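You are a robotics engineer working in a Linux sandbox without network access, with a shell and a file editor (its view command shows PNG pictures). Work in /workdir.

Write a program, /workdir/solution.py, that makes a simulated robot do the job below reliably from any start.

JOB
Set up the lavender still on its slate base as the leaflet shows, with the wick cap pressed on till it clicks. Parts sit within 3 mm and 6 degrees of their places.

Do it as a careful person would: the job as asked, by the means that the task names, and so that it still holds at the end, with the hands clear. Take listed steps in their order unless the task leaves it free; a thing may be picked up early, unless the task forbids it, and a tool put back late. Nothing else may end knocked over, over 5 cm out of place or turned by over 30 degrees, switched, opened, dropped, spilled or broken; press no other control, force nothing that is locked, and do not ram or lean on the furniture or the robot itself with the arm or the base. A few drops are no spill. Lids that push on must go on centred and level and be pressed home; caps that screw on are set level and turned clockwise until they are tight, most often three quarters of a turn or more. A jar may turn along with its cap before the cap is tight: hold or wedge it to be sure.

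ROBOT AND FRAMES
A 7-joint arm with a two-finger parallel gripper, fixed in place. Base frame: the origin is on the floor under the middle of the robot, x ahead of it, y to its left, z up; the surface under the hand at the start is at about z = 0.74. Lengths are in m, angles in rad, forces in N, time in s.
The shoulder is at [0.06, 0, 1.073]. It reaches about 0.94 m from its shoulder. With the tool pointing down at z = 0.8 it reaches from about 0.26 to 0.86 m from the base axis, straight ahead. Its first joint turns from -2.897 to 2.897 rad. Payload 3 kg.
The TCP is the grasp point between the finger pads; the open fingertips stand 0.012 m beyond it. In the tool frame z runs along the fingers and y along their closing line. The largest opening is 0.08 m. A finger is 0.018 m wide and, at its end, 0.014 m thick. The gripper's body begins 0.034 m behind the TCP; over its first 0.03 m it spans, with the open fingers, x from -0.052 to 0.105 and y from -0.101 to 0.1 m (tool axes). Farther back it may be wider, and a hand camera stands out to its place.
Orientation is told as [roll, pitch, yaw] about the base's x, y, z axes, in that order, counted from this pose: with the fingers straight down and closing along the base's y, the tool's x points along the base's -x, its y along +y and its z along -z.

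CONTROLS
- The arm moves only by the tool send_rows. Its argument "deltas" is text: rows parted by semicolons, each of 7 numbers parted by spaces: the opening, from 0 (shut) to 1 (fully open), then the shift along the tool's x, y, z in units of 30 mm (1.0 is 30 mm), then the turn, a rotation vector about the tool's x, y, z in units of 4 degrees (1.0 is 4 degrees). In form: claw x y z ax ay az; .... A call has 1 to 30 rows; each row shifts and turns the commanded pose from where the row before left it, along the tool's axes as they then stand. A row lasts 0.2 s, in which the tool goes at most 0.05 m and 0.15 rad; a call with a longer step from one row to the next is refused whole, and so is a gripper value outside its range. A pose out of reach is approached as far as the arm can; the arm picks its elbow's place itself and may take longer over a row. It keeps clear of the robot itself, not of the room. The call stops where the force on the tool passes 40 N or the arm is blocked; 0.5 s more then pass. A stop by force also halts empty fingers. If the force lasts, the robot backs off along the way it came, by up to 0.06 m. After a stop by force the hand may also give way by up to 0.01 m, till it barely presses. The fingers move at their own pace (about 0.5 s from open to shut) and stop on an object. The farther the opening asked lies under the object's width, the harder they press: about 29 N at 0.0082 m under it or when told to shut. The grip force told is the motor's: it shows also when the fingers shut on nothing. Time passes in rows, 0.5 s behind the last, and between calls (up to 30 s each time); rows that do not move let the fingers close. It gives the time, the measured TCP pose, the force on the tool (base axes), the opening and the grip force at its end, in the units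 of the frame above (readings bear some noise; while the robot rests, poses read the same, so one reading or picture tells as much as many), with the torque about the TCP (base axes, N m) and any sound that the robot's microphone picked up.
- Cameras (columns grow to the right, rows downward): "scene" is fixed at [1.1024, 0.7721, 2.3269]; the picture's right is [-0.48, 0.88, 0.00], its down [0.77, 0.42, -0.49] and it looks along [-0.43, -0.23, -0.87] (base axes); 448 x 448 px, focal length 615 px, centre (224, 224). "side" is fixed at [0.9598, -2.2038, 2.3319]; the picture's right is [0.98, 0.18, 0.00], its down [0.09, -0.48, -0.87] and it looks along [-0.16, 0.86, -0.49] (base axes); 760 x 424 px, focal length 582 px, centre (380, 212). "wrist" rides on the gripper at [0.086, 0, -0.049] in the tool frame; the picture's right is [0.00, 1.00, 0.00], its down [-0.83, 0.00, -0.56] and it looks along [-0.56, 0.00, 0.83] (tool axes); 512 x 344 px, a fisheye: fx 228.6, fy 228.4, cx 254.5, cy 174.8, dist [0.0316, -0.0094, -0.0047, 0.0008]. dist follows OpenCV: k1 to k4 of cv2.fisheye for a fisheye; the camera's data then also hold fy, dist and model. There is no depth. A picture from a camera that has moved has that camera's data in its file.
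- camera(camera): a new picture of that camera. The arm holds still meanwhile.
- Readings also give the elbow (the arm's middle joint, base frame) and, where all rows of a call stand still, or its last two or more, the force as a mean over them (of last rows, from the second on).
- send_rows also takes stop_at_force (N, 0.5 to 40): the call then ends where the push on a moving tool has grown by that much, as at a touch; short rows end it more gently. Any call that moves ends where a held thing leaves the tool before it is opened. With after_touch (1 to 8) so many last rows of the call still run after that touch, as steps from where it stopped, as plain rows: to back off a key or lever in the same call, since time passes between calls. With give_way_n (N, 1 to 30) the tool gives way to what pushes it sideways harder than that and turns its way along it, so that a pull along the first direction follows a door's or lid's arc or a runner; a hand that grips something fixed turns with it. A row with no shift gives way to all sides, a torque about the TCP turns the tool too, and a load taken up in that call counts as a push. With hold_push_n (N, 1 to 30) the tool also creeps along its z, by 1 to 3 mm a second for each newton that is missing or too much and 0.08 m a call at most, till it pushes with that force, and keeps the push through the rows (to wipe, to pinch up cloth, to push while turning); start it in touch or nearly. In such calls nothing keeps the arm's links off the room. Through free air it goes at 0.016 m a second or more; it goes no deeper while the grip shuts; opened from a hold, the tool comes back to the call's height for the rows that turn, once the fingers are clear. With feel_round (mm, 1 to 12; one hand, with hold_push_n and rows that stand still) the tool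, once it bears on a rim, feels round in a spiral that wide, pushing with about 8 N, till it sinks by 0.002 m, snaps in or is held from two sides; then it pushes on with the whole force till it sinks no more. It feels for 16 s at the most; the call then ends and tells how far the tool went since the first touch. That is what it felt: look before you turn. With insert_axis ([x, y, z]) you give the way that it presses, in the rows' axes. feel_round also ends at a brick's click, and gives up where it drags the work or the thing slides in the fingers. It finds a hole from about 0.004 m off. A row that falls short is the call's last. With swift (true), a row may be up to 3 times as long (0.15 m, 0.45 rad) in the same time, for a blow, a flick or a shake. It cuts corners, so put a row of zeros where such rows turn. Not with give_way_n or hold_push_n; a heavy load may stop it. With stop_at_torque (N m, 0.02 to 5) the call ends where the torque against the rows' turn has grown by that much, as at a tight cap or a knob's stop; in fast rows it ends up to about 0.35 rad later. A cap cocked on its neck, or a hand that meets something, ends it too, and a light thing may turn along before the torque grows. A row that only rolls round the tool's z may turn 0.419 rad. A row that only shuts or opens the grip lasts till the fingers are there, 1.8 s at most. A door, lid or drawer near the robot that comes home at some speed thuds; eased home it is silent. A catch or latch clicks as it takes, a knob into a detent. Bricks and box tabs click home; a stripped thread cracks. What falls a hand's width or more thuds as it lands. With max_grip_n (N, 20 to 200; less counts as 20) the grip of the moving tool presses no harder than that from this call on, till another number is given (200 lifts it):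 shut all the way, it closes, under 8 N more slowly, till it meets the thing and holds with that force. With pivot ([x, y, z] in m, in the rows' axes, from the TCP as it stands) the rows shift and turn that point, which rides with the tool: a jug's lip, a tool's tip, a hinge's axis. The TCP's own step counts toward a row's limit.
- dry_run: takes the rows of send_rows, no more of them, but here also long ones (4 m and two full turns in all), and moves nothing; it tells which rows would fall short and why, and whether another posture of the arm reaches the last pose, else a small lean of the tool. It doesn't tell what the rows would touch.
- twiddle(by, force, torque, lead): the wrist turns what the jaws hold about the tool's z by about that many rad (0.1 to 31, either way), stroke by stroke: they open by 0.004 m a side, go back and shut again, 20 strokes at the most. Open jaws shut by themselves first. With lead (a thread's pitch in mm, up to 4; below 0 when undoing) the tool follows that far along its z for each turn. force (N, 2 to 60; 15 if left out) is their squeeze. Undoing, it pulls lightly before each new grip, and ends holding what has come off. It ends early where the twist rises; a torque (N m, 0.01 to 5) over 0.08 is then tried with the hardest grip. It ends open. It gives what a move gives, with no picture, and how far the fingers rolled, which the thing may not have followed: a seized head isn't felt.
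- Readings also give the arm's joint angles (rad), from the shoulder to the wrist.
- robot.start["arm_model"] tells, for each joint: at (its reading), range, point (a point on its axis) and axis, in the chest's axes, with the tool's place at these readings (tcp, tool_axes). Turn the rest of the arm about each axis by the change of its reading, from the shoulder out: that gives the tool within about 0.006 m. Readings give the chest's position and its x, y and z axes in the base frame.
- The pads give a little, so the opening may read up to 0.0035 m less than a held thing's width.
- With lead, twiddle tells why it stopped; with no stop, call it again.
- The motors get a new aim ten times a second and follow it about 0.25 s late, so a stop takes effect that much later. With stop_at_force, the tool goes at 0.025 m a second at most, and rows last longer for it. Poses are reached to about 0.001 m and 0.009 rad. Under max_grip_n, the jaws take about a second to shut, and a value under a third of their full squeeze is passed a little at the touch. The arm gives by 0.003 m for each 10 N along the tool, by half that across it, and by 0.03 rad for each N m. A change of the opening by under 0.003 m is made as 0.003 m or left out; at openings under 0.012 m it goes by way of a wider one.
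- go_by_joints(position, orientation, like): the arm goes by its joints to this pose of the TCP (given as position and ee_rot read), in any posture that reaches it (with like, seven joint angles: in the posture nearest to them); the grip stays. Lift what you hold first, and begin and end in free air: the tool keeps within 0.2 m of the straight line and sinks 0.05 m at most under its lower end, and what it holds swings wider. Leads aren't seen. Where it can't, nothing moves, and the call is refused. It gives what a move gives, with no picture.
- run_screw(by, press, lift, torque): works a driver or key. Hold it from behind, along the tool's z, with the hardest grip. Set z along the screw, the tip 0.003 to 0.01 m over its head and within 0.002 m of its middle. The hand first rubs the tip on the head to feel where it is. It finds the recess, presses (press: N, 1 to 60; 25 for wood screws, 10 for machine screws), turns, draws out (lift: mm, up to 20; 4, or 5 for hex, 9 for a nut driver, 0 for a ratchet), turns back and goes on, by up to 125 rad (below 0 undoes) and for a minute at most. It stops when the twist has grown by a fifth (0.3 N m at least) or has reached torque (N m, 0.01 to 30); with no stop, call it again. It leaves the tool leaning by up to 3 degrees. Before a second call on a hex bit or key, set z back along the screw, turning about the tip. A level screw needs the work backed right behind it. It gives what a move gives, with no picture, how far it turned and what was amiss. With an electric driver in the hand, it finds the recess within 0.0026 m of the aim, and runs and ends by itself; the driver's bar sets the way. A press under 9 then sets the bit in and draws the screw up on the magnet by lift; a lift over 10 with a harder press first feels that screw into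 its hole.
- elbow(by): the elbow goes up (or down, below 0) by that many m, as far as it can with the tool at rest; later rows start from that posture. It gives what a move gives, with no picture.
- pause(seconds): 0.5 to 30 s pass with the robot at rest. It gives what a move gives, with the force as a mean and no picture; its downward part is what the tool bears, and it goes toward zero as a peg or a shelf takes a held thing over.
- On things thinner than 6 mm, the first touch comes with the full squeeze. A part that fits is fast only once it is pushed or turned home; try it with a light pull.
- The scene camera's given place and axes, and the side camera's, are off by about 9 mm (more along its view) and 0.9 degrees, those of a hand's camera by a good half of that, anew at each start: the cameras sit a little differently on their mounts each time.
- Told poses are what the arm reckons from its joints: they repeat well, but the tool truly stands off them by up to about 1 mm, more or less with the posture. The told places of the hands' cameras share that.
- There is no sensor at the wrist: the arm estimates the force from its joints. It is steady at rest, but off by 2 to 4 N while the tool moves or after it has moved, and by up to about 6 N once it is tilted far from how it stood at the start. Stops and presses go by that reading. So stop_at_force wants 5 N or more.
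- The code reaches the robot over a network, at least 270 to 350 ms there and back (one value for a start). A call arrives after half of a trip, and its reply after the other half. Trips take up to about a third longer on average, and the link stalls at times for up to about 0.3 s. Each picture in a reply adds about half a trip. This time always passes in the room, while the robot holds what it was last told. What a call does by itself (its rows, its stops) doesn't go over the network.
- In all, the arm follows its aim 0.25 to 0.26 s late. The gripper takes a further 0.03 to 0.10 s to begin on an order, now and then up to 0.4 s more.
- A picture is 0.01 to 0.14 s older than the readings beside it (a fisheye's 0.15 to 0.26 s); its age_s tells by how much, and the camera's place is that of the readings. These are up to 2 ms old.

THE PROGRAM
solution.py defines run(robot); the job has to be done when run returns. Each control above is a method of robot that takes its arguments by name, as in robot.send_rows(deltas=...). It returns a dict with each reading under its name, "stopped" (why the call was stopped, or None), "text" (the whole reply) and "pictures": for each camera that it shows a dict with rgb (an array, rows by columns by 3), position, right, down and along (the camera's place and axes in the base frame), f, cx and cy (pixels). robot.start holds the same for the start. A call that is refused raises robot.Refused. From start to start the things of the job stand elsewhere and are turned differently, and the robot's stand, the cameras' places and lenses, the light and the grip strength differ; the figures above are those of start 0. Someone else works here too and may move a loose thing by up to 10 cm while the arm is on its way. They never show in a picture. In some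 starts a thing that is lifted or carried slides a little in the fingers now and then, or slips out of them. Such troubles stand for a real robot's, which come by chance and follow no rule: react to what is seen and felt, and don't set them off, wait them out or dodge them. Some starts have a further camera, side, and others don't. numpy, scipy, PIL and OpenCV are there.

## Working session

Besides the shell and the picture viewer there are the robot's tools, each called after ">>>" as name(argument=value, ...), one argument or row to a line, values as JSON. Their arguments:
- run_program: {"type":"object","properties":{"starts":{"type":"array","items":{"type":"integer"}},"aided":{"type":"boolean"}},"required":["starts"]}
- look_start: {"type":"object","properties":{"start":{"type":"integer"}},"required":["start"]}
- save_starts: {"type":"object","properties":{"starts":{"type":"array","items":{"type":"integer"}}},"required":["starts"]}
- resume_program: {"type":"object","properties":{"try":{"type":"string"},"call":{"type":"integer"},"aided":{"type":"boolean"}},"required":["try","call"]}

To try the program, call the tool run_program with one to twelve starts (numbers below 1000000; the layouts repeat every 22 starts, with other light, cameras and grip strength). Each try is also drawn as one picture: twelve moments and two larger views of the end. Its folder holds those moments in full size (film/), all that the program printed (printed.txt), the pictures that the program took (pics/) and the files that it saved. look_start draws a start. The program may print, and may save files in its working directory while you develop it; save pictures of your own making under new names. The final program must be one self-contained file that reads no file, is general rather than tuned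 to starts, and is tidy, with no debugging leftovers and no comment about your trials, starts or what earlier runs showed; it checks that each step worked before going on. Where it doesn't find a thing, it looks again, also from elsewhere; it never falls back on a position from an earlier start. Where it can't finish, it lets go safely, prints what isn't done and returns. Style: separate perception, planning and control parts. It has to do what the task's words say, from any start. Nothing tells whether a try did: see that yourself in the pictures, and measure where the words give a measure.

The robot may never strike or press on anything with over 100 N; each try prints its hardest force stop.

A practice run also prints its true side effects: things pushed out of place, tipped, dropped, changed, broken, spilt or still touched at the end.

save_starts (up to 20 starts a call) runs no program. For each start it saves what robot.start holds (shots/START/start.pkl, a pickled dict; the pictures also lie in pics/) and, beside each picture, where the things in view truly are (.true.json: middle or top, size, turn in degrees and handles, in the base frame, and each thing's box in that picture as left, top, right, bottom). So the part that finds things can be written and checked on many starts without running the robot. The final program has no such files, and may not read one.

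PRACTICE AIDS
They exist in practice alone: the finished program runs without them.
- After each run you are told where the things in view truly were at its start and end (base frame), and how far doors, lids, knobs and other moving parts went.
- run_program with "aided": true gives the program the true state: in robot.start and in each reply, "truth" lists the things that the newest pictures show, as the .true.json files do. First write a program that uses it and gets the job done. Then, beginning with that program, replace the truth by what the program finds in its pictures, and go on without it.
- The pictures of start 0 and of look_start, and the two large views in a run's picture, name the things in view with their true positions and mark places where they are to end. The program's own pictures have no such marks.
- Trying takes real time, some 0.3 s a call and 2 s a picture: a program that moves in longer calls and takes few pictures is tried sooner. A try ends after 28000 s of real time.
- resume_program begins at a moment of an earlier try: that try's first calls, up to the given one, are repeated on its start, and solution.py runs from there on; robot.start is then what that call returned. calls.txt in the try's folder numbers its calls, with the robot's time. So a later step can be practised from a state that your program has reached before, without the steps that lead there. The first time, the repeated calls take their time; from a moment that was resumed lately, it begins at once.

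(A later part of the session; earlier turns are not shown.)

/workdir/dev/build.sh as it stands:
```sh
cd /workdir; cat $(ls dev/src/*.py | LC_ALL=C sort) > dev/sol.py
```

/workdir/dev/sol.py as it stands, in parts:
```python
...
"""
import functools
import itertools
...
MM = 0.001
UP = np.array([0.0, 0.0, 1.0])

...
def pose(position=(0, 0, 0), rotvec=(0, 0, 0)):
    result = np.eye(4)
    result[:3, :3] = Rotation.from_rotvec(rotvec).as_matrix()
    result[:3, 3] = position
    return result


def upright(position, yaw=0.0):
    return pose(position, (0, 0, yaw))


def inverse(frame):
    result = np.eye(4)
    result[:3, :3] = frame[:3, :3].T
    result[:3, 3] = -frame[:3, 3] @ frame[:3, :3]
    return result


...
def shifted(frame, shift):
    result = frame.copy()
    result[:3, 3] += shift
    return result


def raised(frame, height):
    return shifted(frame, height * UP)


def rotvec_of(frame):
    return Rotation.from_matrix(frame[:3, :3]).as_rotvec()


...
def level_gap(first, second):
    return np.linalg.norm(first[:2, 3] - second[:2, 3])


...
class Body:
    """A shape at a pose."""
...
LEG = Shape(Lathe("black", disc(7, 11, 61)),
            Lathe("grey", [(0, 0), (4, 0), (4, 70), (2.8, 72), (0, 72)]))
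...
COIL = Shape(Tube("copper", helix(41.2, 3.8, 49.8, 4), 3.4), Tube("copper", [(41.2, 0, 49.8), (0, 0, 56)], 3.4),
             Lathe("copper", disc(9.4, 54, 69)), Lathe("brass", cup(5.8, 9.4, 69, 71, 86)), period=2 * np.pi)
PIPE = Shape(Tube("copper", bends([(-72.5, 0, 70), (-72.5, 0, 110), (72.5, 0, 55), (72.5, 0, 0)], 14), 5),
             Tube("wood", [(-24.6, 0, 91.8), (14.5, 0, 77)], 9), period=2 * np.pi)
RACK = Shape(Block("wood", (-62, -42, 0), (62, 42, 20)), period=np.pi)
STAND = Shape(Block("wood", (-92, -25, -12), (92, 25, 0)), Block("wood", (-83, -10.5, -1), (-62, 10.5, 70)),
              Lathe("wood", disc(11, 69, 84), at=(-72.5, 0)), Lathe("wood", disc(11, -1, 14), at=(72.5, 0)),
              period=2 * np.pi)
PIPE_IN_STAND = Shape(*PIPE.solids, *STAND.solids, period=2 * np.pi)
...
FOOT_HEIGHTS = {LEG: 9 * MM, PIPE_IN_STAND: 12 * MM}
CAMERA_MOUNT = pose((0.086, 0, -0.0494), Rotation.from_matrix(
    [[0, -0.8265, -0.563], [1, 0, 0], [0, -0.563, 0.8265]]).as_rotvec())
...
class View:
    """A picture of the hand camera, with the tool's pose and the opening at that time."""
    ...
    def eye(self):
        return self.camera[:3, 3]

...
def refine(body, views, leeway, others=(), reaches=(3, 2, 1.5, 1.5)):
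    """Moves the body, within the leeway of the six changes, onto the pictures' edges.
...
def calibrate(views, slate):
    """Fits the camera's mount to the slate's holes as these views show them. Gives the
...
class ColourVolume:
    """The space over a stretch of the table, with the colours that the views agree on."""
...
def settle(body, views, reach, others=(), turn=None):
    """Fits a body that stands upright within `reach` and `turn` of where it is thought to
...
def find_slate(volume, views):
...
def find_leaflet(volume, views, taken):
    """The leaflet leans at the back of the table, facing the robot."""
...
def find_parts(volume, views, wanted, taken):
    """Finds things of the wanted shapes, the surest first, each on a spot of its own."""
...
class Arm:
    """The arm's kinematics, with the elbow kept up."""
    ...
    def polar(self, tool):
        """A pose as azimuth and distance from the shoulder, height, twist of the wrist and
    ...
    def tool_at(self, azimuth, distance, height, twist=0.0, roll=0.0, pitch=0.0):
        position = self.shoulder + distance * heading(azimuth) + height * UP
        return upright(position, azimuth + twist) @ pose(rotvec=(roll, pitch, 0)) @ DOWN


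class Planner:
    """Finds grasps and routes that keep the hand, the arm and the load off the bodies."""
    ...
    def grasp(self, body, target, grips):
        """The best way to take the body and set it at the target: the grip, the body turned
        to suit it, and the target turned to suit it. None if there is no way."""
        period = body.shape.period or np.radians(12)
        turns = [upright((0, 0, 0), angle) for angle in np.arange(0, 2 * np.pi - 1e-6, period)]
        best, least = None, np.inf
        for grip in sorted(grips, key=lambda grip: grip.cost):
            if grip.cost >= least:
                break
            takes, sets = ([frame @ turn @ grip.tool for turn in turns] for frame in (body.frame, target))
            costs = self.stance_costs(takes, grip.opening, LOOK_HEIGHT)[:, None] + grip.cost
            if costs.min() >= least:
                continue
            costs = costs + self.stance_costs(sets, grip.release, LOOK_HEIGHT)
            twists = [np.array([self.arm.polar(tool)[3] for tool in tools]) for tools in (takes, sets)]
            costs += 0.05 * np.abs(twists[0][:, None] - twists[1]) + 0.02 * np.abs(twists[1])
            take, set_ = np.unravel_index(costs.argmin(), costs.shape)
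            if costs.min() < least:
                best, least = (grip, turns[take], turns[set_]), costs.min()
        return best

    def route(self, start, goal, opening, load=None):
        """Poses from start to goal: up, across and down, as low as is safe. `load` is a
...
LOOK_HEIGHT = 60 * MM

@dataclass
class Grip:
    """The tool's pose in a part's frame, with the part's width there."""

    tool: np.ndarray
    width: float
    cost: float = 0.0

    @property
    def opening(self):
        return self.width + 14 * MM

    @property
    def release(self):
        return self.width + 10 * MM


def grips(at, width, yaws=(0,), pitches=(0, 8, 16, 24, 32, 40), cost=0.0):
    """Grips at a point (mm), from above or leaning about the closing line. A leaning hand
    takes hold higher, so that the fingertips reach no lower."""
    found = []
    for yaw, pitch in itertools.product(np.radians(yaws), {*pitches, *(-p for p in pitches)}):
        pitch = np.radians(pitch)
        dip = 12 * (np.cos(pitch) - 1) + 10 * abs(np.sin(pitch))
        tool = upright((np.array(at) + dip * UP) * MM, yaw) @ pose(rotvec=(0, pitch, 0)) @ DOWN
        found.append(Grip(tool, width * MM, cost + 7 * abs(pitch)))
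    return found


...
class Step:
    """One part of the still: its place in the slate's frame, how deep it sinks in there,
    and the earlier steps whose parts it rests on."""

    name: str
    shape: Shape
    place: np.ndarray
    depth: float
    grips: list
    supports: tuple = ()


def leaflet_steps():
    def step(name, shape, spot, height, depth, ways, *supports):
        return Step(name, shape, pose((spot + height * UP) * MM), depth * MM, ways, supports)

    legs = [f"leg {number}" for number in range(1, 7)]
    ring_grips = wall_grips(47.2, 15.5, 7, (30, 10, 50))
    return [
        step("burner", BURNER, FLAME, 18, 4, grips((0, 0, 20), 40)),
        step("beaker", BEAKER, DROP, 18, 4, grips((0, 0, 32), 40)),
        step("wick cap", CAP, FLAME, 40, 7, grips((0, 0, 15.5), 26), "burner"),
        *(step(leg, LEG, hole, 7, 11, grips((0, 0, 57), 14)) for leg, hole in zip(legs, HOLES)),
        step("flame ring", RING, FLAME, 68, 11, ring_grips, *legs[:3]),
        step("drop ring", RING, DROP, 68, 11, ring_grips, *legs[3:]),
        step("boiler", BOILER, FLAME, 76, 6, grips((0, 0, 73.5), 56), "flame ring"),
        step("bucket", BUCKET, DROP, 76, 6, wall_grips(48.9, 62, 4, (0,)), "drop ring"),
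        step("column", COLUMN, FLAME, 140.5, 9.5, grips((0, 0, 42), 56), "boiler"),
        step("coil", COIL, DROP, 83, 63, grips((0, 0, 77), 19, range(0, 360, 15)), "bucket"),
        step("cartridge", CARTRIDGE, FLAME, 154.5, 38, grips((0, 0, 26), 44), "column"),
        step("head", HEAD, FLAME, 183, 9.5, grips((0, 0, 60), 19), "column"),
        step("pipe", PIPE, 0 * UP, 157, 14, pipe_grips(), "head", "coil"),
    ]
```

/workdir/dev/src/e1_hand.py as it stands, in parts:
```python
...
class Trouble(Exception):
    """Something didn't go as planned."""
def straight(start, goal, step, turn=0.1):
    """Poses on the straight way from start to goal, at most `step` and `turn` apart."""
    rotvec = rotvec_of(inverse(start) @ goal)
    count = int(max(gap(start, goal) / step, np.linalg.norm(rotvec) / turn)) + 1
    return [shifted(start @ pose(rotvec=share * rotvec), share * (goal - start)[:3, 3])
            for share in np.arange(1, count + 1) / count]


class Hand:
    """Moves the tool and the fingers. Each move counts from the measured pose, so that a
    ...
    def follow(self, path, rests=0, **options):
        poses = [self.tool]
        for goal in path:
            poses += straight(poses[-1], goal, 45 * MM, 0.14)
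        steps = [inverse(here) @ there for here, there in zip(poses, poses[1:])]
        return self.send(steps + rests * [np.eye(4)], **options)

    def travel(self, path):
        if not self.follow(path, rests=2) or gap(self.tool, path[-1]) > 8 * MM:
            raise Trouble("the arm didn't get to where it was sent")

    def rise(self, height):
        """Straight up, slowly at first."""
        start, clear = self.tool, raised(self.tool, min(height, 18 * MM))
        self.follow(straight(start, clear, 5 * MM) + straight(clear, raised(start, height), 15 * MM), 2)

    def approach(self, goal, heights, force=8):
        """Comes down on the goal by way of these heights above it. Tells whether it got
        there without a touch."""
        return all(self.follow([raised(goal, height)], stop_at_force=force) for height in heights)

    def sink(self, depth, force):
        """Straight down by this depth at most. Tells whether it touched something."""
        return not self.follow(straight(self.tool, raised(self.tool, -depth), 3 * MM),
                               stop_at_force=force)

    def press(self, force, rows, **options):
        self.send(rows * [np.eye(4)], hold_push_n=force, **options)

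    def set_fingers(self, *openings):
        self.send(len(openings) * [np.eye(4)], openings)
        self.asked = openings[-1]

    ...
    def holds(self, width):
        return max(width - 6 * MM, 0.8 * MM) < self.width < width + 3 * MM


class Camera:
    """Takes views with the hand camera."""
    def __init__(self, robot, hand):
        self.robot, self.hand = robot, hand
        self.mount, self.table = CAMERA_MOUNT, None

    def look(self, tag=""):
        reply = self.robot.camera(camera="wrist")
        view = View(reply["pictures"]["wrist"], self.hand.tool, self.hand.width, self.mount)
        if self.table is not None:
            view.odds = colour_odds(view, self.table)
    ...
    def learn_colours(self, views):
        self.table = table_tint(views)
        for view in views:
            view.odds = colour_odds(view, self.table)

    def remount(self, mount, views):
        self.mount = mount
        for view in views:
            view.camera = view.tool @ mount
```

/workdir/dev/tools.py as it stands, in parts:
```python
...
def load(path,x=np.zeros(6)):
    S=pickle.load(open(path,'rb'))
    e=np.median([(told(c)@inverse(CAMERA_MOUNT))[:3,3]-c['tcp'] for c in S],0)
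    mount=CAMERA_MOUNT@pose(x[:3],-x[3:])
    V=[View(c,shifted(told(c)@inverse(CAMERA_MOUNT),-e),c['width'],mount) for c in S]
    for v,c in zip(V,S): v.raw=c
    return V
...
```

```bash
cd /workdir
python - <<'EOF'
p='dev/src/e1_hand.py';s=open(p).read()
s=s.replace('''        self.mount, self.table = CAMERA_MOUNT, None

    def look(self, tag=""):
        reply = self.robot.camera(camera="wrist")
        view = View(reply["pictures"]["wrist"], self.hand.tool, self.hand.width, self.mount)
''','''        self.mount, self.table, self.offsets = CAMERA_MOUNT, None, []

    def look(self, tag=""):
        """The camera's told pose is finer than the tool's, but stands off it by a fixed shift."""
        reply = self.robot.camera(camera="wrist")
        picture = reply["pictures"]["wrist"]
        axes = Rotation.from_matrix(np.array([picture[key] for key in ("right", "down", "along")]).T)
        tool = pose(picture["position"], axes.as_rotvec()) @ inverse(CAMERA_MOUNT)
        self.offsets.append((self.hand.tool - tool)[:3, 3])
        view = View(picture, shifted(tool, np.median(self.offsets, 0)), self.hand.width, self.mount)
''')
open(p,'w').write(s)
p='dev/src/d1_plan.py';s=open(p).read()
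s=s.replace('''        """The best way to take the body and set it at the target: the grip, the body turned
        to suit it, and the target turned to suit it. None if there is no way."""''','''        """The best way to take the body and set it at the target. None if there is none."""''')
s=s.replace('''                best, least = (grip, turns[take], turns[set_]), costs.min()
''','''                least = costs.min()
                best = Grasp(body, grip, turns[take], turns[set_], least)
''')
open(p,'w').write(s)
p='dev/src/d2_parts.py';s=open(p).read()
s=s.replace('''def grips(at,''','''@dataclass
class Grasp:
    """A grip on a body, with the turns of the body and of its target that suit the grip."""

    body: Body
    grip: Grip
    body_turn: np.ndarray
    target_turn: np.ndarray
    cost: float

    def tool(self, body):
        return body.frame @ self.body_turn @ self.grip.tool


def grips(at,''')
s=s.replace('''    supports: tuple = ()
''','''    supports: tuple = ()
    drop: float = 0.0
    clicks: bool = False
''')
s=s.replace('''ways, *supports):
        return Step(name, shape, pose((spot + height * UP) * MM), depth * MM, ways, supports)''','''ways, *supports, **others):
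        return Step(name, shape, pose((spot + height * UP) * MM), depth * MM, ways, supports, **others)''')
s=s.replace('''26), "burner"),''','''26), "burner", clicks=True),''')
s=s.replace('''44), "column"),''','''44), "column", drop=27.5 * MM),''')
open(p,'w').write(s)
EOF
cat > dev/src/c4_scene.py <<'EOF'


def rack_of(legs):
    """The rack that a full set of legs stands in, in two rows of three."""
    places = np.array([leg.frame[:2, 3] for leg in legs])
    along = np.linalg.svd(places - places.mean(0))[2][0]
    level = legs[0].frame[2, 3] - FOOT_HEIGHTS[LEG]
    return Body(RACK, upright((*places.mean(0), level), np.arctan2(along[1], along[0])))


def in_tool_frame(view):
    local = copy.copy(view)
    local.tool, local.camera = np.eye(4), inverse(view.tool) @ view.camera
    return local


class Scene:
    """What is known of the things on the table. Placed parts count from the slate."""

    def __init__(self):
        self.slate, self.fixtures, self.loose, self.placed = None, [], [], {}

    @property
    def level(self):
        return self.slate.frame[2, 3] if self.slate else TABLE_LEVEL

    def built(self):
        return [Body(part.shape, self.slate.frame @ part.frame) for part in self.placed.values()]

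    def bodies(self, without=None):
        known = [self.slate, *self.fixtures, *self.loose, *self.built()]
        return [body for body in known if body not in (None, without)]

    def near(self, frame, without=None):
        """The bodies that may hide something at this pose from a camera above it."""
        return [body for body in self.bodies(without)
                if level_gap(body.frame, frame) < body.shape.radius + 0.15]
EOF
sed -i 's/^import functools/import copy\nimport functools/; s/^UP = np.array(\[0.0, 0.0, 1.0\])/UP = np.array([0.0, 0.0, 1.0])\nTABLE_LEVEL = 0.74/' dev/src/a_base.py
cat > dev/src/f1_job.py <<'EOF'


# ======================================================================================
# The job
# ======================================================================================

SURVEY_HEIGHT = 1.04
SURVEY_STOPS = [(azimuth, 0.40) for azimuth in (0, 24, 48, 72, 96)] + [
    (azimuth, 0.62) for azimuth in (92, 70, 48, 26, 4)]
# Over the slate: drawn in by, height, twist, pitch.
CALIBRATION_STOPS = [(0.03, 0.16, -1.4, 0), (0, 0.16, 0, 0.35), (0.05, 0.16, 0, -0.15),
                     (0, 0.16, 1.5, 0), (0, 0.16, 3.0, 0), (0, 0.18, 3.0, -0.3)]


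class Job:
    def __init__(self, robot):
        self.hand, self.arm, self.scene = Hand(robot), Arm(robot.start), Scene()
        self.camera = Camera(robot, self.hand)
        self.steps = leaflet_steps()

    def planner(self, without=None):
        return Planner(self.arm, self.scene.level, self.scene.bodies(without))

    def go(self, goal, load=None):
        path = self.planner().route(self.hand.tool, goal, self.hand.width, load)
        if path is None:
            raise Trouble("no clear route")
        self.hand.travel(path)

    # ---- Finding things --------------------------------------------------------------

    def survey(self):
        self.hand.set_fingers(Hand.SPAN)
        views = []
        for azimuth, distance in SURVEY_STOPS:
            self.go(self.arm.tool_at(np.radians(azimuth), distance, SURVEY_HEIGHT))
            views.append(self.camera.look("survey"))
        self.camera.learn_colours(views)
        return views

    def volume(self, views):
        return ColourVolume(views, (-0.2, -0.2), (1.0, 1.0), self.scene.level)

    def explore(self):
        scene = self.scene
        for _ in range(4):
            scene.slate, scene.fixtures = None, []
            views = self.survey()
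            volume = self.volume(views)
            scene.slate = find_slate(volume, views)
            if scene.slate is None:
                continue
            scene.fixtures = list(filter(None, [find_leaflet(volume, views, [scene.slate])]))
            azimuth, distance = self.arm.polar(scene.slate.frame)[:2]
            close = []
            for drawn_in, height, twist, pitch in CALIBRATION_STOPS:
                self.go(self.arm.tool_at(azimuth, min(distance, 0.66) - drawn_in,
                                         scene.level + height, twist, 0, pitch))
                close.append(self.camera.look("cal"))
            mount, slate, spread = calibrate(close, scene.slate)
            dev_note("cal", spread=spread, mount=mount, slate=slate.frame)  # DEV
            if spread < 0.35:
                break
        else:
            raise Trouble("the slate wasn't found")
        scene.slate = slate
        self.camera.remount(mount, views)
        volume = self.volume(views)
        scene.fixtures = list(filter(None, [find_leaflet(volume, views, [slate])]))
        wanted = [PIPE_IN_STAND if step.shape is PIPE else step.shape for step in self.steps]
        for body in find_parts(volume, views, wanted, scene.bodies()):
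            if body.shape is PIPE_IN_STAND:
                scene.fixtures.append(Body(STAND, body.frame))
                body = Body(PIPE, body.frame)
            scene.loose.append(body)
        scene.fixtures.append(rack_of([body for body in scene.loose if body.shape is LEG]))
        dev_scene(self)  # DEV

    # ---- Taking a part ---------------------------------------------------------------

    def plan_grasp(self, step):
        target = raised(self.scene.slate.frame @ step.place, step.drop)
        grasps = [self.planner(body).grasp(body, target, step.grips)
                  for body in self.scene.loose if body.shape is step.shape]
        if not any(grasps):
            raise Trouble(f"no way to take the {step.name}")
        return min(filter(None, grasps), key=lambda grasp: grasp.cost)

    def line_up(self, step):
        """Brings the hand over the part and finds it there exactly."""
        scene, turn = self.scene, np.pi if step.shape is COIL else 0.1
        for _ in range(5):
            grasp = self.plan_grasp(step)
            expected = grasp.tool(grasp.body)
            self.hand.set_fingers(grasp.grip.opening)
            self.go(raised(expected, LOOK_HEIGHT))
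            view = self.camera.look("look " + step.name)
            body, quality = settle(grasp.body, [view], 6 * MM, scene.near(expected, grasp.body), turn)
            dev_note("look", step=step.name, frame=body.frame, was=grasp.body.frame, quality=quality)  # DEV
            if quality < 0.3:
                raise Trouble(f"the {step.name} isn't there")
            scene.loose[scene.loose.index(grasp.body)] = body
            change = inverse(expected) @ grasp.tool(body)
            if np.linalg.norm(rotvec_of(change)) < 0.1:
                return grasp, body
            turn = 0.1
        raise Trouble(f"the {step.name} can't be made out")

    def take(self, step):
        """Gives the grasp, and the part's pose in the tool's frame."""
        hand, scene = self.hand, self.scene
        grasp, body = self.line_up(step)
        goal = grasp.tool(body)
        hand.follow(straight(hand.tool, raised(goal, 40 * MM), 10 * MM))
        if not hand.approach(goal, np.array([22, 8, 0]) * MM):
            raise Trouble(f"the hand met something over the {step.name}")
        hand.grasp(grasp.grip.width)
        if not hand.holds(grasp.grip.width):
            raise Trouble(f"the fingers missed the {step.name}")
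        scene.loose.remove(body)
        view = self.camera.look("shut " + step.name)
        held = inverse(view.tool) @ body.frame @ grasp.body_turn
        dev_note("shut", step=step.name, held=held, grip=grasp.grip.tool)  # DEV
        held[1, 3] = inverse(grasp.grip.tool)[1, 3]
        hand.rise(LOOK_HEIGHT)
        return grasp, Body(step.shape, held)

    # ---- Setting it in its place -----------------------------------------------------

    def set_down(self, step, grasp, load):
        hand, scene = self.hand, self.scene
        place = step.place @ grasp.target_turn
        self.go(raised(scene.slate.frame @ place @ inverse(load.frame), step.depth + 30 * MM), load)
        view = self.camera.look("hover " + step.name)
        carried = Body(step.shape, view.tool @ load.frame)
        slate, shown = refine(scene.slate, [view], [2 * MM, 2 * MM, 0, 0, 0, 0.005],
                              [carried, *scene.built()])
        seen, load_shown = refine(load, [in_tool_frame(view)], [MM, 0.3 * MM, MM, 0.01, 0.02, 0.01])
        dev_note("hover", step=step.name, slate=slate.frame, was=scene.slate.frame, shown=shown,  # DEV
                 held=load.frame, seen=seen.frame, load_shown=load_shown, place=place)  # DEV
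        if not hand.holds(grasp.grip.width):
            raise Trouble(f"the {step.name} slipped out")
        goal = slate.frame @ place @ inverse(load.frame)
        free = hand.approach(goal, step.depth + np.array([16, 8, 2.5]) * MM)
        dev_note("entry", step=step.name, free=free, miss=(hand.tool @ load.frame - slate.frame @ place)[:3, 3])  # DEV

        def proud():
            return (hand.tool - goal)[2, 3] - step.drop

        touched = hand.sink(proud() + (0 if step.drop else 6 * MM), 6)
        dev_note("sunk", step=step.name, touched=touched, proud=proud())  # DEV
        if step.clicks:
            hand.press(26, 15)
            dev_note("pressed", step=step.name, proud=proud(), text=hand.reading["text"])  # DEV
        elif proud() > 2.5 * MM:
            hand.press(10, 5, feel_round=3)
            dev_note("felt", step=step.name, proud=proud(), text=hand.reading["text"])  # DEV
        hand.set_fingers(grasp.grip.release)
        hand.rise(LOOK_HEIGHT)
        view = self.camera.look("done " + step.name)
        scene.placed[step.name] = Body(step.shape, place)
        part, shown = refine(Body(step.shape, scene.slate.frame @ place), [view],
                             [2 * MM, 2 * MM, MM, 0.02, 0.02, 0.05], scene.built()[:-1])
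        dev_note("done", step=step.name, off=inverse(scene.slate.frame @ step.place) @ part.frame @ inverse(grasp.target_turn), shown=shown)  # DEV

    def run(self):
        self.explore()
        for step in self.steps:
            self.set_down(step, *self.take(step))


def run(robot):
    job = Job(robot)
    try:
        job.run()
    except (Trouble, robot.Refused) as trouble:
        print("Not done:", trouble)
    finally:  # DEV
        dev_save()  # DEV
EOF
cat > dev/src/g_dev.py <<'EOF'
import pickle as _pickle  # DEV
DEV_LOG, DEV_LINES = [], []  # DEV
def _fmt(v):  # DEV
    if isinstance(v, np.ndarray) and v.shape == (4, 4): return f"{np.round(v[:3, 3] * 1000, 1).tolist()}/{np.round(np.degrees(rotvec_of(v)), 1).tolist()}"  # DEV
    if isinstance(v, np.ndarray): return str(np.round(v * 1000, 1).tolist())  # DEV
    if isinstance(v, float): return f"{v:.4g}"  # DEV
    if isinstance(v, str) and "\n" in v: return " | ".join(l for l in v.split("\n") if not l.startswith(("clock", "position", "ee_rot", "wrist_t", "gripper_", "joint", "elbow", "chest", "contact_f")))  # DEV
    return str(v)  # DEV
def dev_call(hand, rows, options):  # DEV
    r = hand.reading  # DEV
    DEV_LOG.append(dict(kind="call", rows=np.array(rows), options=options, reading={k: v for k, v in r.items() if k != "pictures"}))  # DEV
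    DEV_LINES.append(f"   c{sum(e['kind'] in ('call', 'pic') for e in DEV_LOG)} t{r['clock']} n{len(rows)} {options or ''} p{r['position']} F{r['contact_force']} w{r['gripper_width']} g{r['gripper_force']} {_fmt(r['text'])}")  # DEV
def dev_picture(camera, view, reply, tag):  # DEV
    DEV_LOG.append(dict(kind="pic", tag=tag, picture=reply["pictures"]["wrist"], tool=view.tool, opening=view.opening, truth=reply.get("truth"), mount=camera.mount))  # DEV
    DEV_LINES.append(f"   pic {sum(e['kind'] == 'pic' for e in DEV_LOG) - 1} {tag}")  # DEV
def dev_note(kind, **what):  # DEV
    DEV_LOG.append(dict(kind=kind, **what))  # DEV
    DEV_LINES.append(kind + " " + " ".join(f"{k}={_fmt(v)}" for k, v in what.items()))  # DEV
def dev_scene(job):  # DEV
    names = {v: k for k, v in globals().items() if isinstance(v, Shape)}  # DEV
    DEV_LOG.append(dict(kind="scene", bodies=[(names[b.shape], b.frame) for b in job.scene.bodies()]))  # DEV
    DEV_LINES.append("scene " + " ".join(f"{names[b.shape]}{np.round(b.frame[:2, 3], 3).tolist()}" for b in job.scene.bodies()))  # DEV
def dev_save():  # DEV
    _pickle.dump(DEV_LOG, open("log.pkl", "wb"))  # DEV
    open("log.txt", "w").write("\n".join(DEV_LINES) + "\n")  # DEV
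EOF
sh dev/build.sh; cp dev/sol.py solution.py; python -c "import solution"
```

```text
(no output)
```

>>> run_program(
  starts=[0,1],
  aided=true,
)

```text
start 0: the program ran to its end; ended at 772 s after 382 calls; force stops 0; side effects: none; picture: runs/008_start0/film.png
truly, at the start (base frame, m): slate base middle [0.445, 0.445, 0.751], turned -45.0 degrees; iron leg middle [0.066, 0.529, 0.785], turned -40.0 degrees; iron leg middle [0.097, 0.503, 0.785], turned -40.0 degrees; iron leg middle [0.128, 0.478, 0.785], turned -40.0 degrees; iron leg middle [0.094, 0.563, 0.785], turned -40.0 degrees; iron leg middle [0.125, 0.537, 0.785], turned -40.0 degrees; iron leg middle [0.156, 0.512, 0.785], turned -40.0 degrees; trivet ring middle [0.57, 0.557, 0.747], turned -56.0 degrees; trivet ring middle [0.167, 0.676, 0.747], turned -53.0 degrees; spirit burner middle [0.347, 0.274, 0.755], turned -140.0 degrees; small beaker middle [0.275, 0.413, 0.761], turned -58.0 degrees; copper boiler middle [0.595, 0.241, 0.777], turned -44.0 degrees; copper column middle [0.443, 0.265, 0.766], turned -130.0 degrees; lavender cartridge middle [0.382, 0.338, 0.753], turned -99.0 degrees; onion head middle [0.773, 0.174, 0.77], turned -69.0 degrees; cooling bucket middle [0.562, 0.043, 0.775], turned 105.0 degrees
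truly, at the end (base frame, m): slate base middle [0.445, 0.445, 0.751], turned -45.0 degrees; iron leg middle [0.407, 0.45, 0.783], turned -72.0 degrees; iron leg middle [0.428, 0.531, 0.783], turned -72.0 degrees; iron leg middle [0.531, 0.429, 0.783], turned -72.0 degrees; trivet ring middle [0.499, 0.397, 0.815], turned -45.0 degrees; trivet ring middle [0.397, 0.5, 0.815], turned -45.0 degrees; spirit burner middle [0.395, 0.497, 0.773], turned -101.0 degrees; small beaker middle [0.497, 0.394, 0.779], turned -79.0 degrees; copper boiler middle [0.395, 0.497, 0.851], turned -18.0 degrees; copper column middle [0.394, 0.497, 0.905], turned -103.0 degrees; lavender cartridge middle [0.397, 0.498, 0.906], turned -106.0 degrees; onion head middle [0.395, 0.497, 0.952], turned -30.0 degrees; cooling bucket middle [0.498, 0.395, 0.849], turned 140.0 degrees; cooling coil middle [0.497, 0.395, 0.869], turned -46.0 degrees; swan neck pipe middle [0.446, 0.446, 0.953], turned -46.0 degrees; leg holder middle [0.111, 0.52, 0.75], turned -39.0 degrees

start 1: the program ran to its end; ended at 770 s after 386 calls; force stops 0; side effects: none; picture: runs/008_start1/film.png
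truly, at the start (base frame, m): slate base middle [0.401, 0.514, 0.751], turned 99.0 degrees; iron leg middle [0.023, 0.532, 0.785], turned -30.0 degrees; iron leg middle [0.058, 0.512, 0.785], turned -30.0 degrees; iron leg middle [0.092, 0.492, 0.785], turned -30.0 degrees; iron leg middle [0.045, 0.57, 0.785], turned -30.0 degrees; iron leg middle [0.079, 0.55, 0.785], turned -30.0 degrees; iron leg middle [0.114, 0.53, 0.785], turned -30.0 degrees; trivet ring middle [-0.094, 0.654, 0.747], turned -132.0 degrees; trivet ring middle [0.055, 0.827, 0.747], turned 115.0 degrees; spirit burner middle [0.196, 0.639, 0.755], turned -35.0 degrees; small beaker middle [0.586, 0.413, 0.761], turned 46.0 degrees; copper boiler middle [0.515, 0.232, 0.777], turned -100.0 degrees; copper column middle [0.338, 0.259, 0.766], turned 64.0 degrees; lavender cartridge middle [0.248, 0.369, 0.753], turned 165.0 degrees; onion head middle [0.404, 0.113, 0.77], turned 109.0 degrees; cooling bucket middle [0.594, 0.001, 0.775], turned 176.0 degrees
truly, at the end (base frame, m): slate base middle [0.401, 0.514, 0.751], turned 99.0 degrees; iron leg middle [0.42, 0.548, 0.783], turned -62.0 degrees; trivet ring middle [0.386, 0.585, 0.815], turned 99.0 degrees; copper boiler middle [0.412, 0.443, 0.851], turned -73.0 degrees; onion head middle [0.413, 0.443, 0.952], turned 137.0 degrees; cooling bucket middle [0.389, 0.583, 0.849], turned -122.0 degrees; cooling coil middle [0.39, 0.585, 0.869], turned 95.0 degrees; swan neck pipe middle [0.401, 0.514, 0.953], turned 99.0 degrees; pipe holder middle [0.228, 0.746, 0.788], turned -54.0 degrees; leg holder middle [0.069, 0.531, 0.75], turned -30.0 degrees
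```

View /workdir/runs/008_start0/film.png

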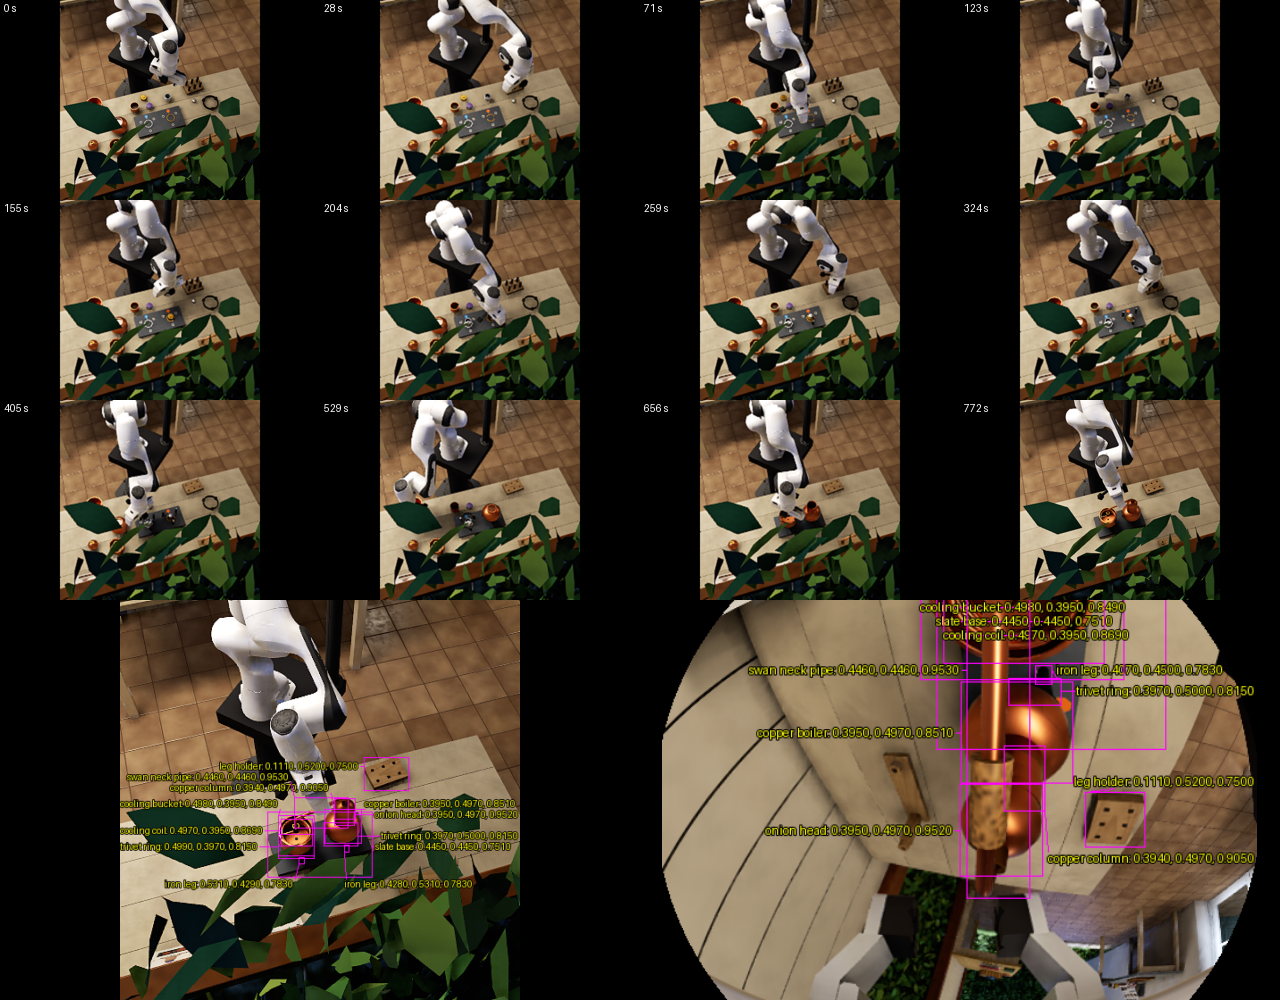

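```bash
cd /workdir; cat runs/008_start0/printed.txt; grep -E '^(cal|entry|sunk|felt|pressed|done)' runs/008_start0/log.txt | sed 's/step=//' | cut -c1-250
```

```text
cal spread=0.1199 mount=[81.9, 1.0, -44.6]/[-27.0, -26.3, 87.4] slate=[445.9, 445.1, 740.2]/[0.0, 0.0, -45.0]
entry burner free=True miss=[0.4, 0.3, 6.6]
sunk burner touched=True proud=-0.0003618
done burner off=[-0.6, -1.1, 0.0]/[0.1, 0.1, 0.0] shown=0.7742
entry beaker free=True miss=[-0.1, -0.4, 6.4]
sunk beaker touched=True proud=8.484e-05
done beaker off=[-0.5, -0.3, 0.1]/[0.1, 0.0, -0.0] shown=0.8733
entry wick cap free=True miss=[0.0, -0.3, 9.9]
sunk wick cap touched=True proud=0.007005
pressed wick cap proud=-0.004095 text=mean force: [-5.44, -8.73, 21.56] | heard: snap
done wick cap off=[0.1, 0.4, 0.0]/[-0.0, -0.1, -0.0] shown=0.703
entry leg 1 free=True miss=[0.0, 0.4, 13.6]
sunk leg 1 touched=True proud=0.0001197
done leg 1 off=[-0.5, 0.8, 0.0]/[0.3, 0.0, 0.0] shown=0.9089
entry leg 2 free=True miss=[0.2, 0.2, 13.6]
sunk leg 2 touched=True proud=-6.35e-05
done leg 2 off=[-1.0, 0.3, -0.1]/[0.2, 0.2, 0.0] shown=0.8562
entry leg 3 free=True miss=[0.2, -0.2, 13.5]
sunk leg 3 touched=True proud=-7.592e-06
done leg 3 off=[-0.1, -0.0, -0.0]/[0.1, -0.3, -0.0] shown=0.7398
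entry leg 4 free=True miss=[-0.3, 0.8, 13.0]
sunk leg 4 touched=True proud=-3.662e-05
done leg 4 off=[-1.3, 0.4, -0.1]/[0.1, 0.0, -0.0] shown=0.885
entry leg 5 free=True miss=[0.2, -0.2, 13.4]
sunk leg 5 touched=True proud=-0.000257
done leg 5 off=[0.1, -0.2, -0.0]/[-0.1, -0.2, 0.0] shown=0.84
entry leg 6 free=True miss=[-0.2, 0.0, 14.4]
sunk leg 6 touched=True proud=-9.341e-05
done leg 6 off=[-0.9, 0.3, 0.0]/[0.1, 0.0, -0.0] shown=0.8377
entry flame ring free=True miss=[-0.0, 0.8, 13.8]
sunk flame ring touched=True proud=0.0002056
done flame ring off=[-0.6, 0.2, 0.4]/[0.1, 0.1, 0.0] shown=0.8668
entry drop ring free=True miss=[0.3, 0.3, 14.4]
sunk drop ring touched=True proud=0.0005043
done drop ring off=[-1.0, 0.2, 0.6]/[0.3, -0.4, 0.4] shown=0.8474
entry boiler free=True miss=[0.1, 0.3, 8.4]
sunk boiler touched=True proud=-0.002075
done boiler off=[0.1, -0.9, -0.6]/[-0.1, -0.3, 0.0] shown=0.8381
entry bucket free=True miss=[0.1, -0.1, 8.1]
sunk bucket touched=True proud=-0.002017
done bucket off=[0.4, 0.8, 0.3]/[0.2, -0.0, 0.0] shown=0.4981
entry column free=True miss=[0.1, -0.5, 11.9]
sunk column touched=True proud=-0.001789
done column off=[-0.4, -0.8, -0.5]/[-0.0, -0.0, 0.0] shown=0.8181
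entry coil free=True miss=[0.2, -0.2, 65.5]
sunk coil touched=True proud=0.002969
felt coil proud=0.002569 text=mean force: [-0.55, -2.02, 7.04] | the tool went since the first touch: [-0.0003, 0.0026, -0.0005]
done coil off=[0.0, -0.2, -0.0]/[-0.0, -0.1, 1.4] shown=0.4722
entry cartridge free=True miss=[-0.2, 0.6, 40.6]
sunk cartridge touched=False proud=0.0002584
done cartridge off=[-0.0, -0.2, -0.0]/[0.0, 0.0, -0.0] shown=0.4722
entry head free=True miss=[-0.0, 0.8, 12.0]
sunk head touched=True proud=-0.0008776
done head off=[-0.2, 0.3, 0.1]/[0.0, -0.1, 0.0] shown=0.8263
entry pipe free=True miss=[0.1, 0.4, 16.2]
sunk pipe touched=True proud=0.001345
done pipe off=[0.0, 0.4, 0.2]/[-0.1, 0.1, -0.5] shown=0.7324
```

```bash
cd /workdir; ls -la --time-style=full-iso solution.py runs/008_start0 runs/008_start1 runs/007_start0 runs/007_start9 runs/006_start1| cut -c25-; ls -la --time-style=full-iso runs/008_start0/pics | awk 'NR%20==4' | cut -c25-; head -5 runs/008_start0/calls.txt | cut -c1-200; nproc; uptime
```

```text
 65666 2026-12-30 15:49:09.895591631 +0000 solution.py



t    4096 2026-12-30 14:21:28.526471654 +0000 .
t    4096 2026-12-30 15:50:01.798695759 +0000 ..
t    1449 1970-01-01 00:00:00.000000000 +0000 calls.txt
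t    4096 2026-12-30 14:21:28.514471653 +0000 film
t 1370153 1970-01-01 00:00:00.000000000 +0000 film.png
t    4096 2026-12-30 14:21:16.552145945 +0000 pics
t   11302 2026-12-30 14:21:15.770874036 +0000 printed.txt
t 2656345 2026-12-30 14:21:16.561034021 +0000 shots.pkl
t    5573 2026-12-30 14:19:54.186896193 +0000 solution.py



t    4096 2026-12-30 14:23:55.518477854 +0000 .
t    4096 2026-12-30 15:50:01.798695759 +0000 ..
t     736 1970-01-01 00:00:00.000000000 +0000 calls.txt
t    4096 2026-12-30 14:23:55.510477853 +0000 film
t 1325208 1970-01-01 00:00:00.000000000 +0000 film.png
t    4096 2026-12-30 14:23:49.476620715 +0000 pics
t    2777 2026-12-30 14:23:47.648628437 +0000 printed.txt
t 8500984 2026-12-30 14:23:49.486477599 +0000 shots.pkl
t    4406 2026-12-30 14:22:48.784042264 +0000 solution.py



t    4096 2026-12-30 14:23:12.794476052 +0000 .
t    4096 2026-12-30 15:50:01.798695759 +0000 ..
t     734 1970-01-01 00:00:00.000000000 +0000 calls.txt
t    4096 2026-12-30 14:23:12.786476051 +0000 film
t 1401338 1970-01-01 00:00:00.000000000 +0000 film.png
t    4096 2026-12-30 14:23:06.534612300 +0000 pics
t    2831 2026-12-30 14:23:04.978475722 +0000 printed.txt
t 8500984 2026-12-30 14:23:06.558475789 +0000 shots.pkl
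t    4406 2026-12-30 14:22:20.691029110 +0000 solution.py



t     4096 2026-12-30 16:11:10.986749291 +0000 .
t     4096 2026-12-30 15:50:01.798695759 +0000 ..
t     7993 1970-01-01 00:00:00.000000000 +0000 calls.txt
t     4096 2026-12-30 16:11:10.954749290 +0000 film
t  1305927 1970-01-01 00:00:00.000000000 +0000 film.png
t 48448052 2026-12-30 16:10:45.274748206 +0000 log.pkl
t    47203 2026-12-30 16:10:45.279852582 +0000 log.txt
t    12288 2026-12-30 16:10:45.170467213 +0000 pics
t        0 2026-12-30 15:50:02.268509161 +0000 printed.txt
t    65666 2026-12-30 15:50:01.803927649 +0000 solution.py



t     4096 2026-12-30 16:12:08.378751712 +0000 .
t     4096 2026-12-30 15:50:01.798695759 +0000 ..
t     8079 1970-01-01 00:00:00.000000000 +0000 calls.txt
t     4096 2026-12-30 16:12:08.346751710 +0000 film
t  1384118 1970-01-01 00:00:00.000000000 +0000 film.png
t 48471393 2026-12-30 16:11:44.462750703 +0000 log.pkl
t    47382 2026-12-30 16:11:44.466627695 +0000 log.txt
t    12288 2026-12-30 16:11:44.350840942 +0000 pics
t        0 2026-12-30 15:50:02.236047178 +0000 printed.txt
t    65666 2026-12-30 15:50:01.803844319 +0000 solution.py
    198 1970-01-01 00:00:00.000000000 +0000 000_scene.json
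    275 1970-01-01 00:00:00.000000000 +0000 021_wrist.json
    272 1970-01-01 00:00:00.000000000 +0000 055_wrist.json
    279 1970-01-01 00:00:00.000000000 +0000 113_wrist.json
    278 1970-01-01 00:00:00.000000000 +0000 166_wrist.json
    275 1970-01-01 00:00:00.000000000 +0000 219_wrist.json
    274 1970-01-01 00:00:00.000000000 +0000 269_wrist.json
    277 1970-01-01 00:00:00.000000000 +0000 320_wrist.json
    275 1970-01-01 00:00:00.000000000 +0000 370_wrist.json
    279 1970-01-01 00:00:00.000000000 +0000 419_wrist.json
1 1.0 s send_rows
2 6.7 s send_rows
3 7.0 s camera
4 10.1 s send_rows
5 10.5 s camera
2
 17:47:13 up  5:07,  0 users,  load average: 0.00, 0.00, 0.00
```

```bash
cd /workdir; grep -E '^(cal|sunk|felt|pressed)' runs/008_start1/log.txt | sed 's/step=//' | cut -c1-200; grep -A32 'look burner' runs/008_start0/log.txt | cut -c1-230
```

```text
cal spread=0.1278 mount=[88.8, -1.2, -46.8]/[-27.2, -26.5, 86.9] slate=[400.7, 514.6, 740.6]/[0.0, 0.0, 99.1]
sunk burner touched=True proud=-0.0001239
sunk beaker touched=True proud=-7.372e-05
sunk wick cap touched=True proud=0.006009
pressed wick cap proud=-0.001791 text=mean force: [-1.33, 1.62, 22.64] | heard: snap
sunk leg 1 touched=True proud=-0.0002372
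sunk leg 2 touched=True proud=-0.0002853
sunk leg 3 touched=True proud=-0.0001395
sunk leg 4 touched=True proud=0.0003061
sunk leg 5 touched=True proud=-0.000309
sunk leg 6 touched=True proud=8.53e-06
sunk flame ring touched=True proud=2.542e-05
sunk drop ring touched=True proud=-0.0002057
sunk boiler touched=True proud=-0.001794
sunk bucket touched=True proud=-0.001791
sunk column touched=True proud=-0.001359
sunk coil touched=True proud=0.003316
felt coil proud=0.003116 text=mean force: [-0.04, 1.05, 7.24] | the tool went since the first touch: [0.0007, -0.0031, -0.0002]
sunk cartridge touched=False proud=-4.383e-06
sunk head touched=True proud=-0.001111
sunk pipe touched=True proud=0.00753
felt pipe proud=0.00263 text=mean force: [-2.08, 3.01, 8.8] | the tool went since the first touch: [0.0009, -0.008, -0.005] | stopped in row 5: it sank and bears again, or is held from two sides; the 
   pic 16 look burner
look step=burner frame=[347.9, 274.3, 740.2]/[0.0, 0.0, 0.0] was=[348.3, 273.7, 740.2]/[0.0, 0.0, 0.0] quality=0.816
   c38 t113.5 n3  p[0.3485, 0.274, 0.8015] F[-0.6, -0.5, 1.4] w0.0541 g0.0 
   c39 t115.2 n1 {'stop_at_force': 8} p[0.3476, 0.2747, 0.7836] F[0.2, -0.8, 0.6] w0.0541 g0.0 
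   c40 t116.6 n1 {'stop_at_force': 8} p[0.3478, 0.2742, 0.7695] F[0.2, -2.6, 0.4] w0.0541 g0.0 
   c41 t117.8 n1 {'stop_at_force': 8} p[0.3474, 0.2741, 0.7615] F[-1.3, -1.1, 0.9] w0.0541 g0.0 
   c42 t119.9 n4  p[0.348, 0.2734, 0.7617] F[-1.6, -1.0, 1.1] w0.0387 g29.3 mean force: [-1.6, -0.96, 1.14]
   pic 17 shut burner
shut step=burner held=[-3.1, 0.7, 21.4]/[-0.2, 172.0, 0.1] grip=[0.0, 0.0, 21.3]/[-0.0, -172.0, -0.0]
   c44 t123.3 n9  p[0.3479, 0.2738, 0.8217] F[-1.1, -1.2, -2.7] w0.0387 g29.0 mean force: [-1.32, -1.57, -2.58]
   c45 t127.0 n14  p[0.3941, 0.4967, 0.8137] F[-0.6, -1.7, -0.8] w0.0387 g29.1 mean force: [-0.79, -1.61, -0.56]
   pic 18 hover burner
hover step=burner slate=[445.2, 445.0, 740.2]/[0.0, 0.0, -45.0] was=[445.9, 445.1, 740.2]/[0.0, 0.0, -45.0] shown=0.9777 held=[-3.1, 0.0, 21.4]/[-0.2, 172.0, 0.1] seen=[-3.5, 0.1, 21.1]/[-0.2, 171.8, 0.1] load_shown=0.7034 place=[
   c47 t129.2 n1 {'stop_at_force': 8} p[0.3945, 0.4958, 0.7999] F[-1.2, -0.2, -0.8] w0.0387 g29.0 
   c48 t130.4 n1 {'stop_at_force': 8} p[0.3933, 0.4959, 0.7921] F[-1.2, 0.3, 0.3] w0.0387 g29.5 
   c49 t131.6 n1 {'stop_at_force': 8} p[0.3943, 0.4964, 0.7865] F[-0.8, 0.0, -0.6] w0.0387 g29.6 
entry step=burner free=True miss=[0.4, 0.3, 6.6]
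   c50 t133.4 n5 {'stop_at_force': 6} p[0.3945, 0.4968, 0.7795] F[-0.7, -1.4, 0.2] w0.0387 g28.7 stopped in row 5: the force on the tool changed by as much as was asked; the commanded pose now lies on the row's line, as far along 
sunk step=burner touched=True proud=-0.0003618
   c51 t135.0 n1  p[0.3938, 0.4964, 0.7795] F[-0.5, -1.1, -0.4] w0.0498 g0.0 mean force: [-0.45, -1.12, -0.2]
   c52 t137.7 n9  p[0.3943, 0.4964, 0.8402] F[-2.5, -1.5, -0.4] w0.0498 g0.0 mean force: [-2.31, -1.55, 0.08]
   pic 19 done burner
done step=burner off=[-0.6, -1.1, 0.0]/[0.1, 0.1, 0.0] shown=0.7742
   c54 t140.0 n1  p[0.3944, 0.4965, 0.84] F[-2.0, -1.0, 0.3] w0.0538 g0.1 mean force: [-2.16, -1.32, 0.31]
   c55 t142.9 n10  p[0.2758, 0.4134, 0.831] F[1.4, -1.2, -0.8] w0.0538 g0.0 mean force: [1.2, -1.07, -0.58]
   pic 20 look beaker
look step=beaker frame=[274.8, 412.9, 740.2]/[0.0, 0.0, 0.0] was=[276.3, 412.8, 740.2]/[0.0, 0.0, 0.0] quality=0.8869
   c57 t145.0 n2  p[0.2751, 0.4126, 0.8122] F[-0.4, -2.5, -1.0] w0.0538 g0.0 
   c58 t146.6 n1 {'stop_at_force': 8} p[0.2741, 0.4128, 0.7941] F[1.0, -0.7, 1.1] w0.0538 g0.0 
   c59 t148.1 n1 {'stop_at_force': 8} p[0.2747, 0.4132, 0.7803] F[-0.4, 0.4, -0.2] w0.0538 g0.0 
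   c60 t149.3 n1 {'stop_at_force': 8} p[0.2749, 0.4129, 0.7721] F[0.8, -0.3, 0.8] w0.0538 g0.0 
   c61 t151.7 n4  p[0.275, 0.4129, 0.7723] F[0.8, -0.5, 0.8] w0.0398 g29.2 mean force: [0.81, -0.36, 0.8]
   pic 21 shut beaker
```

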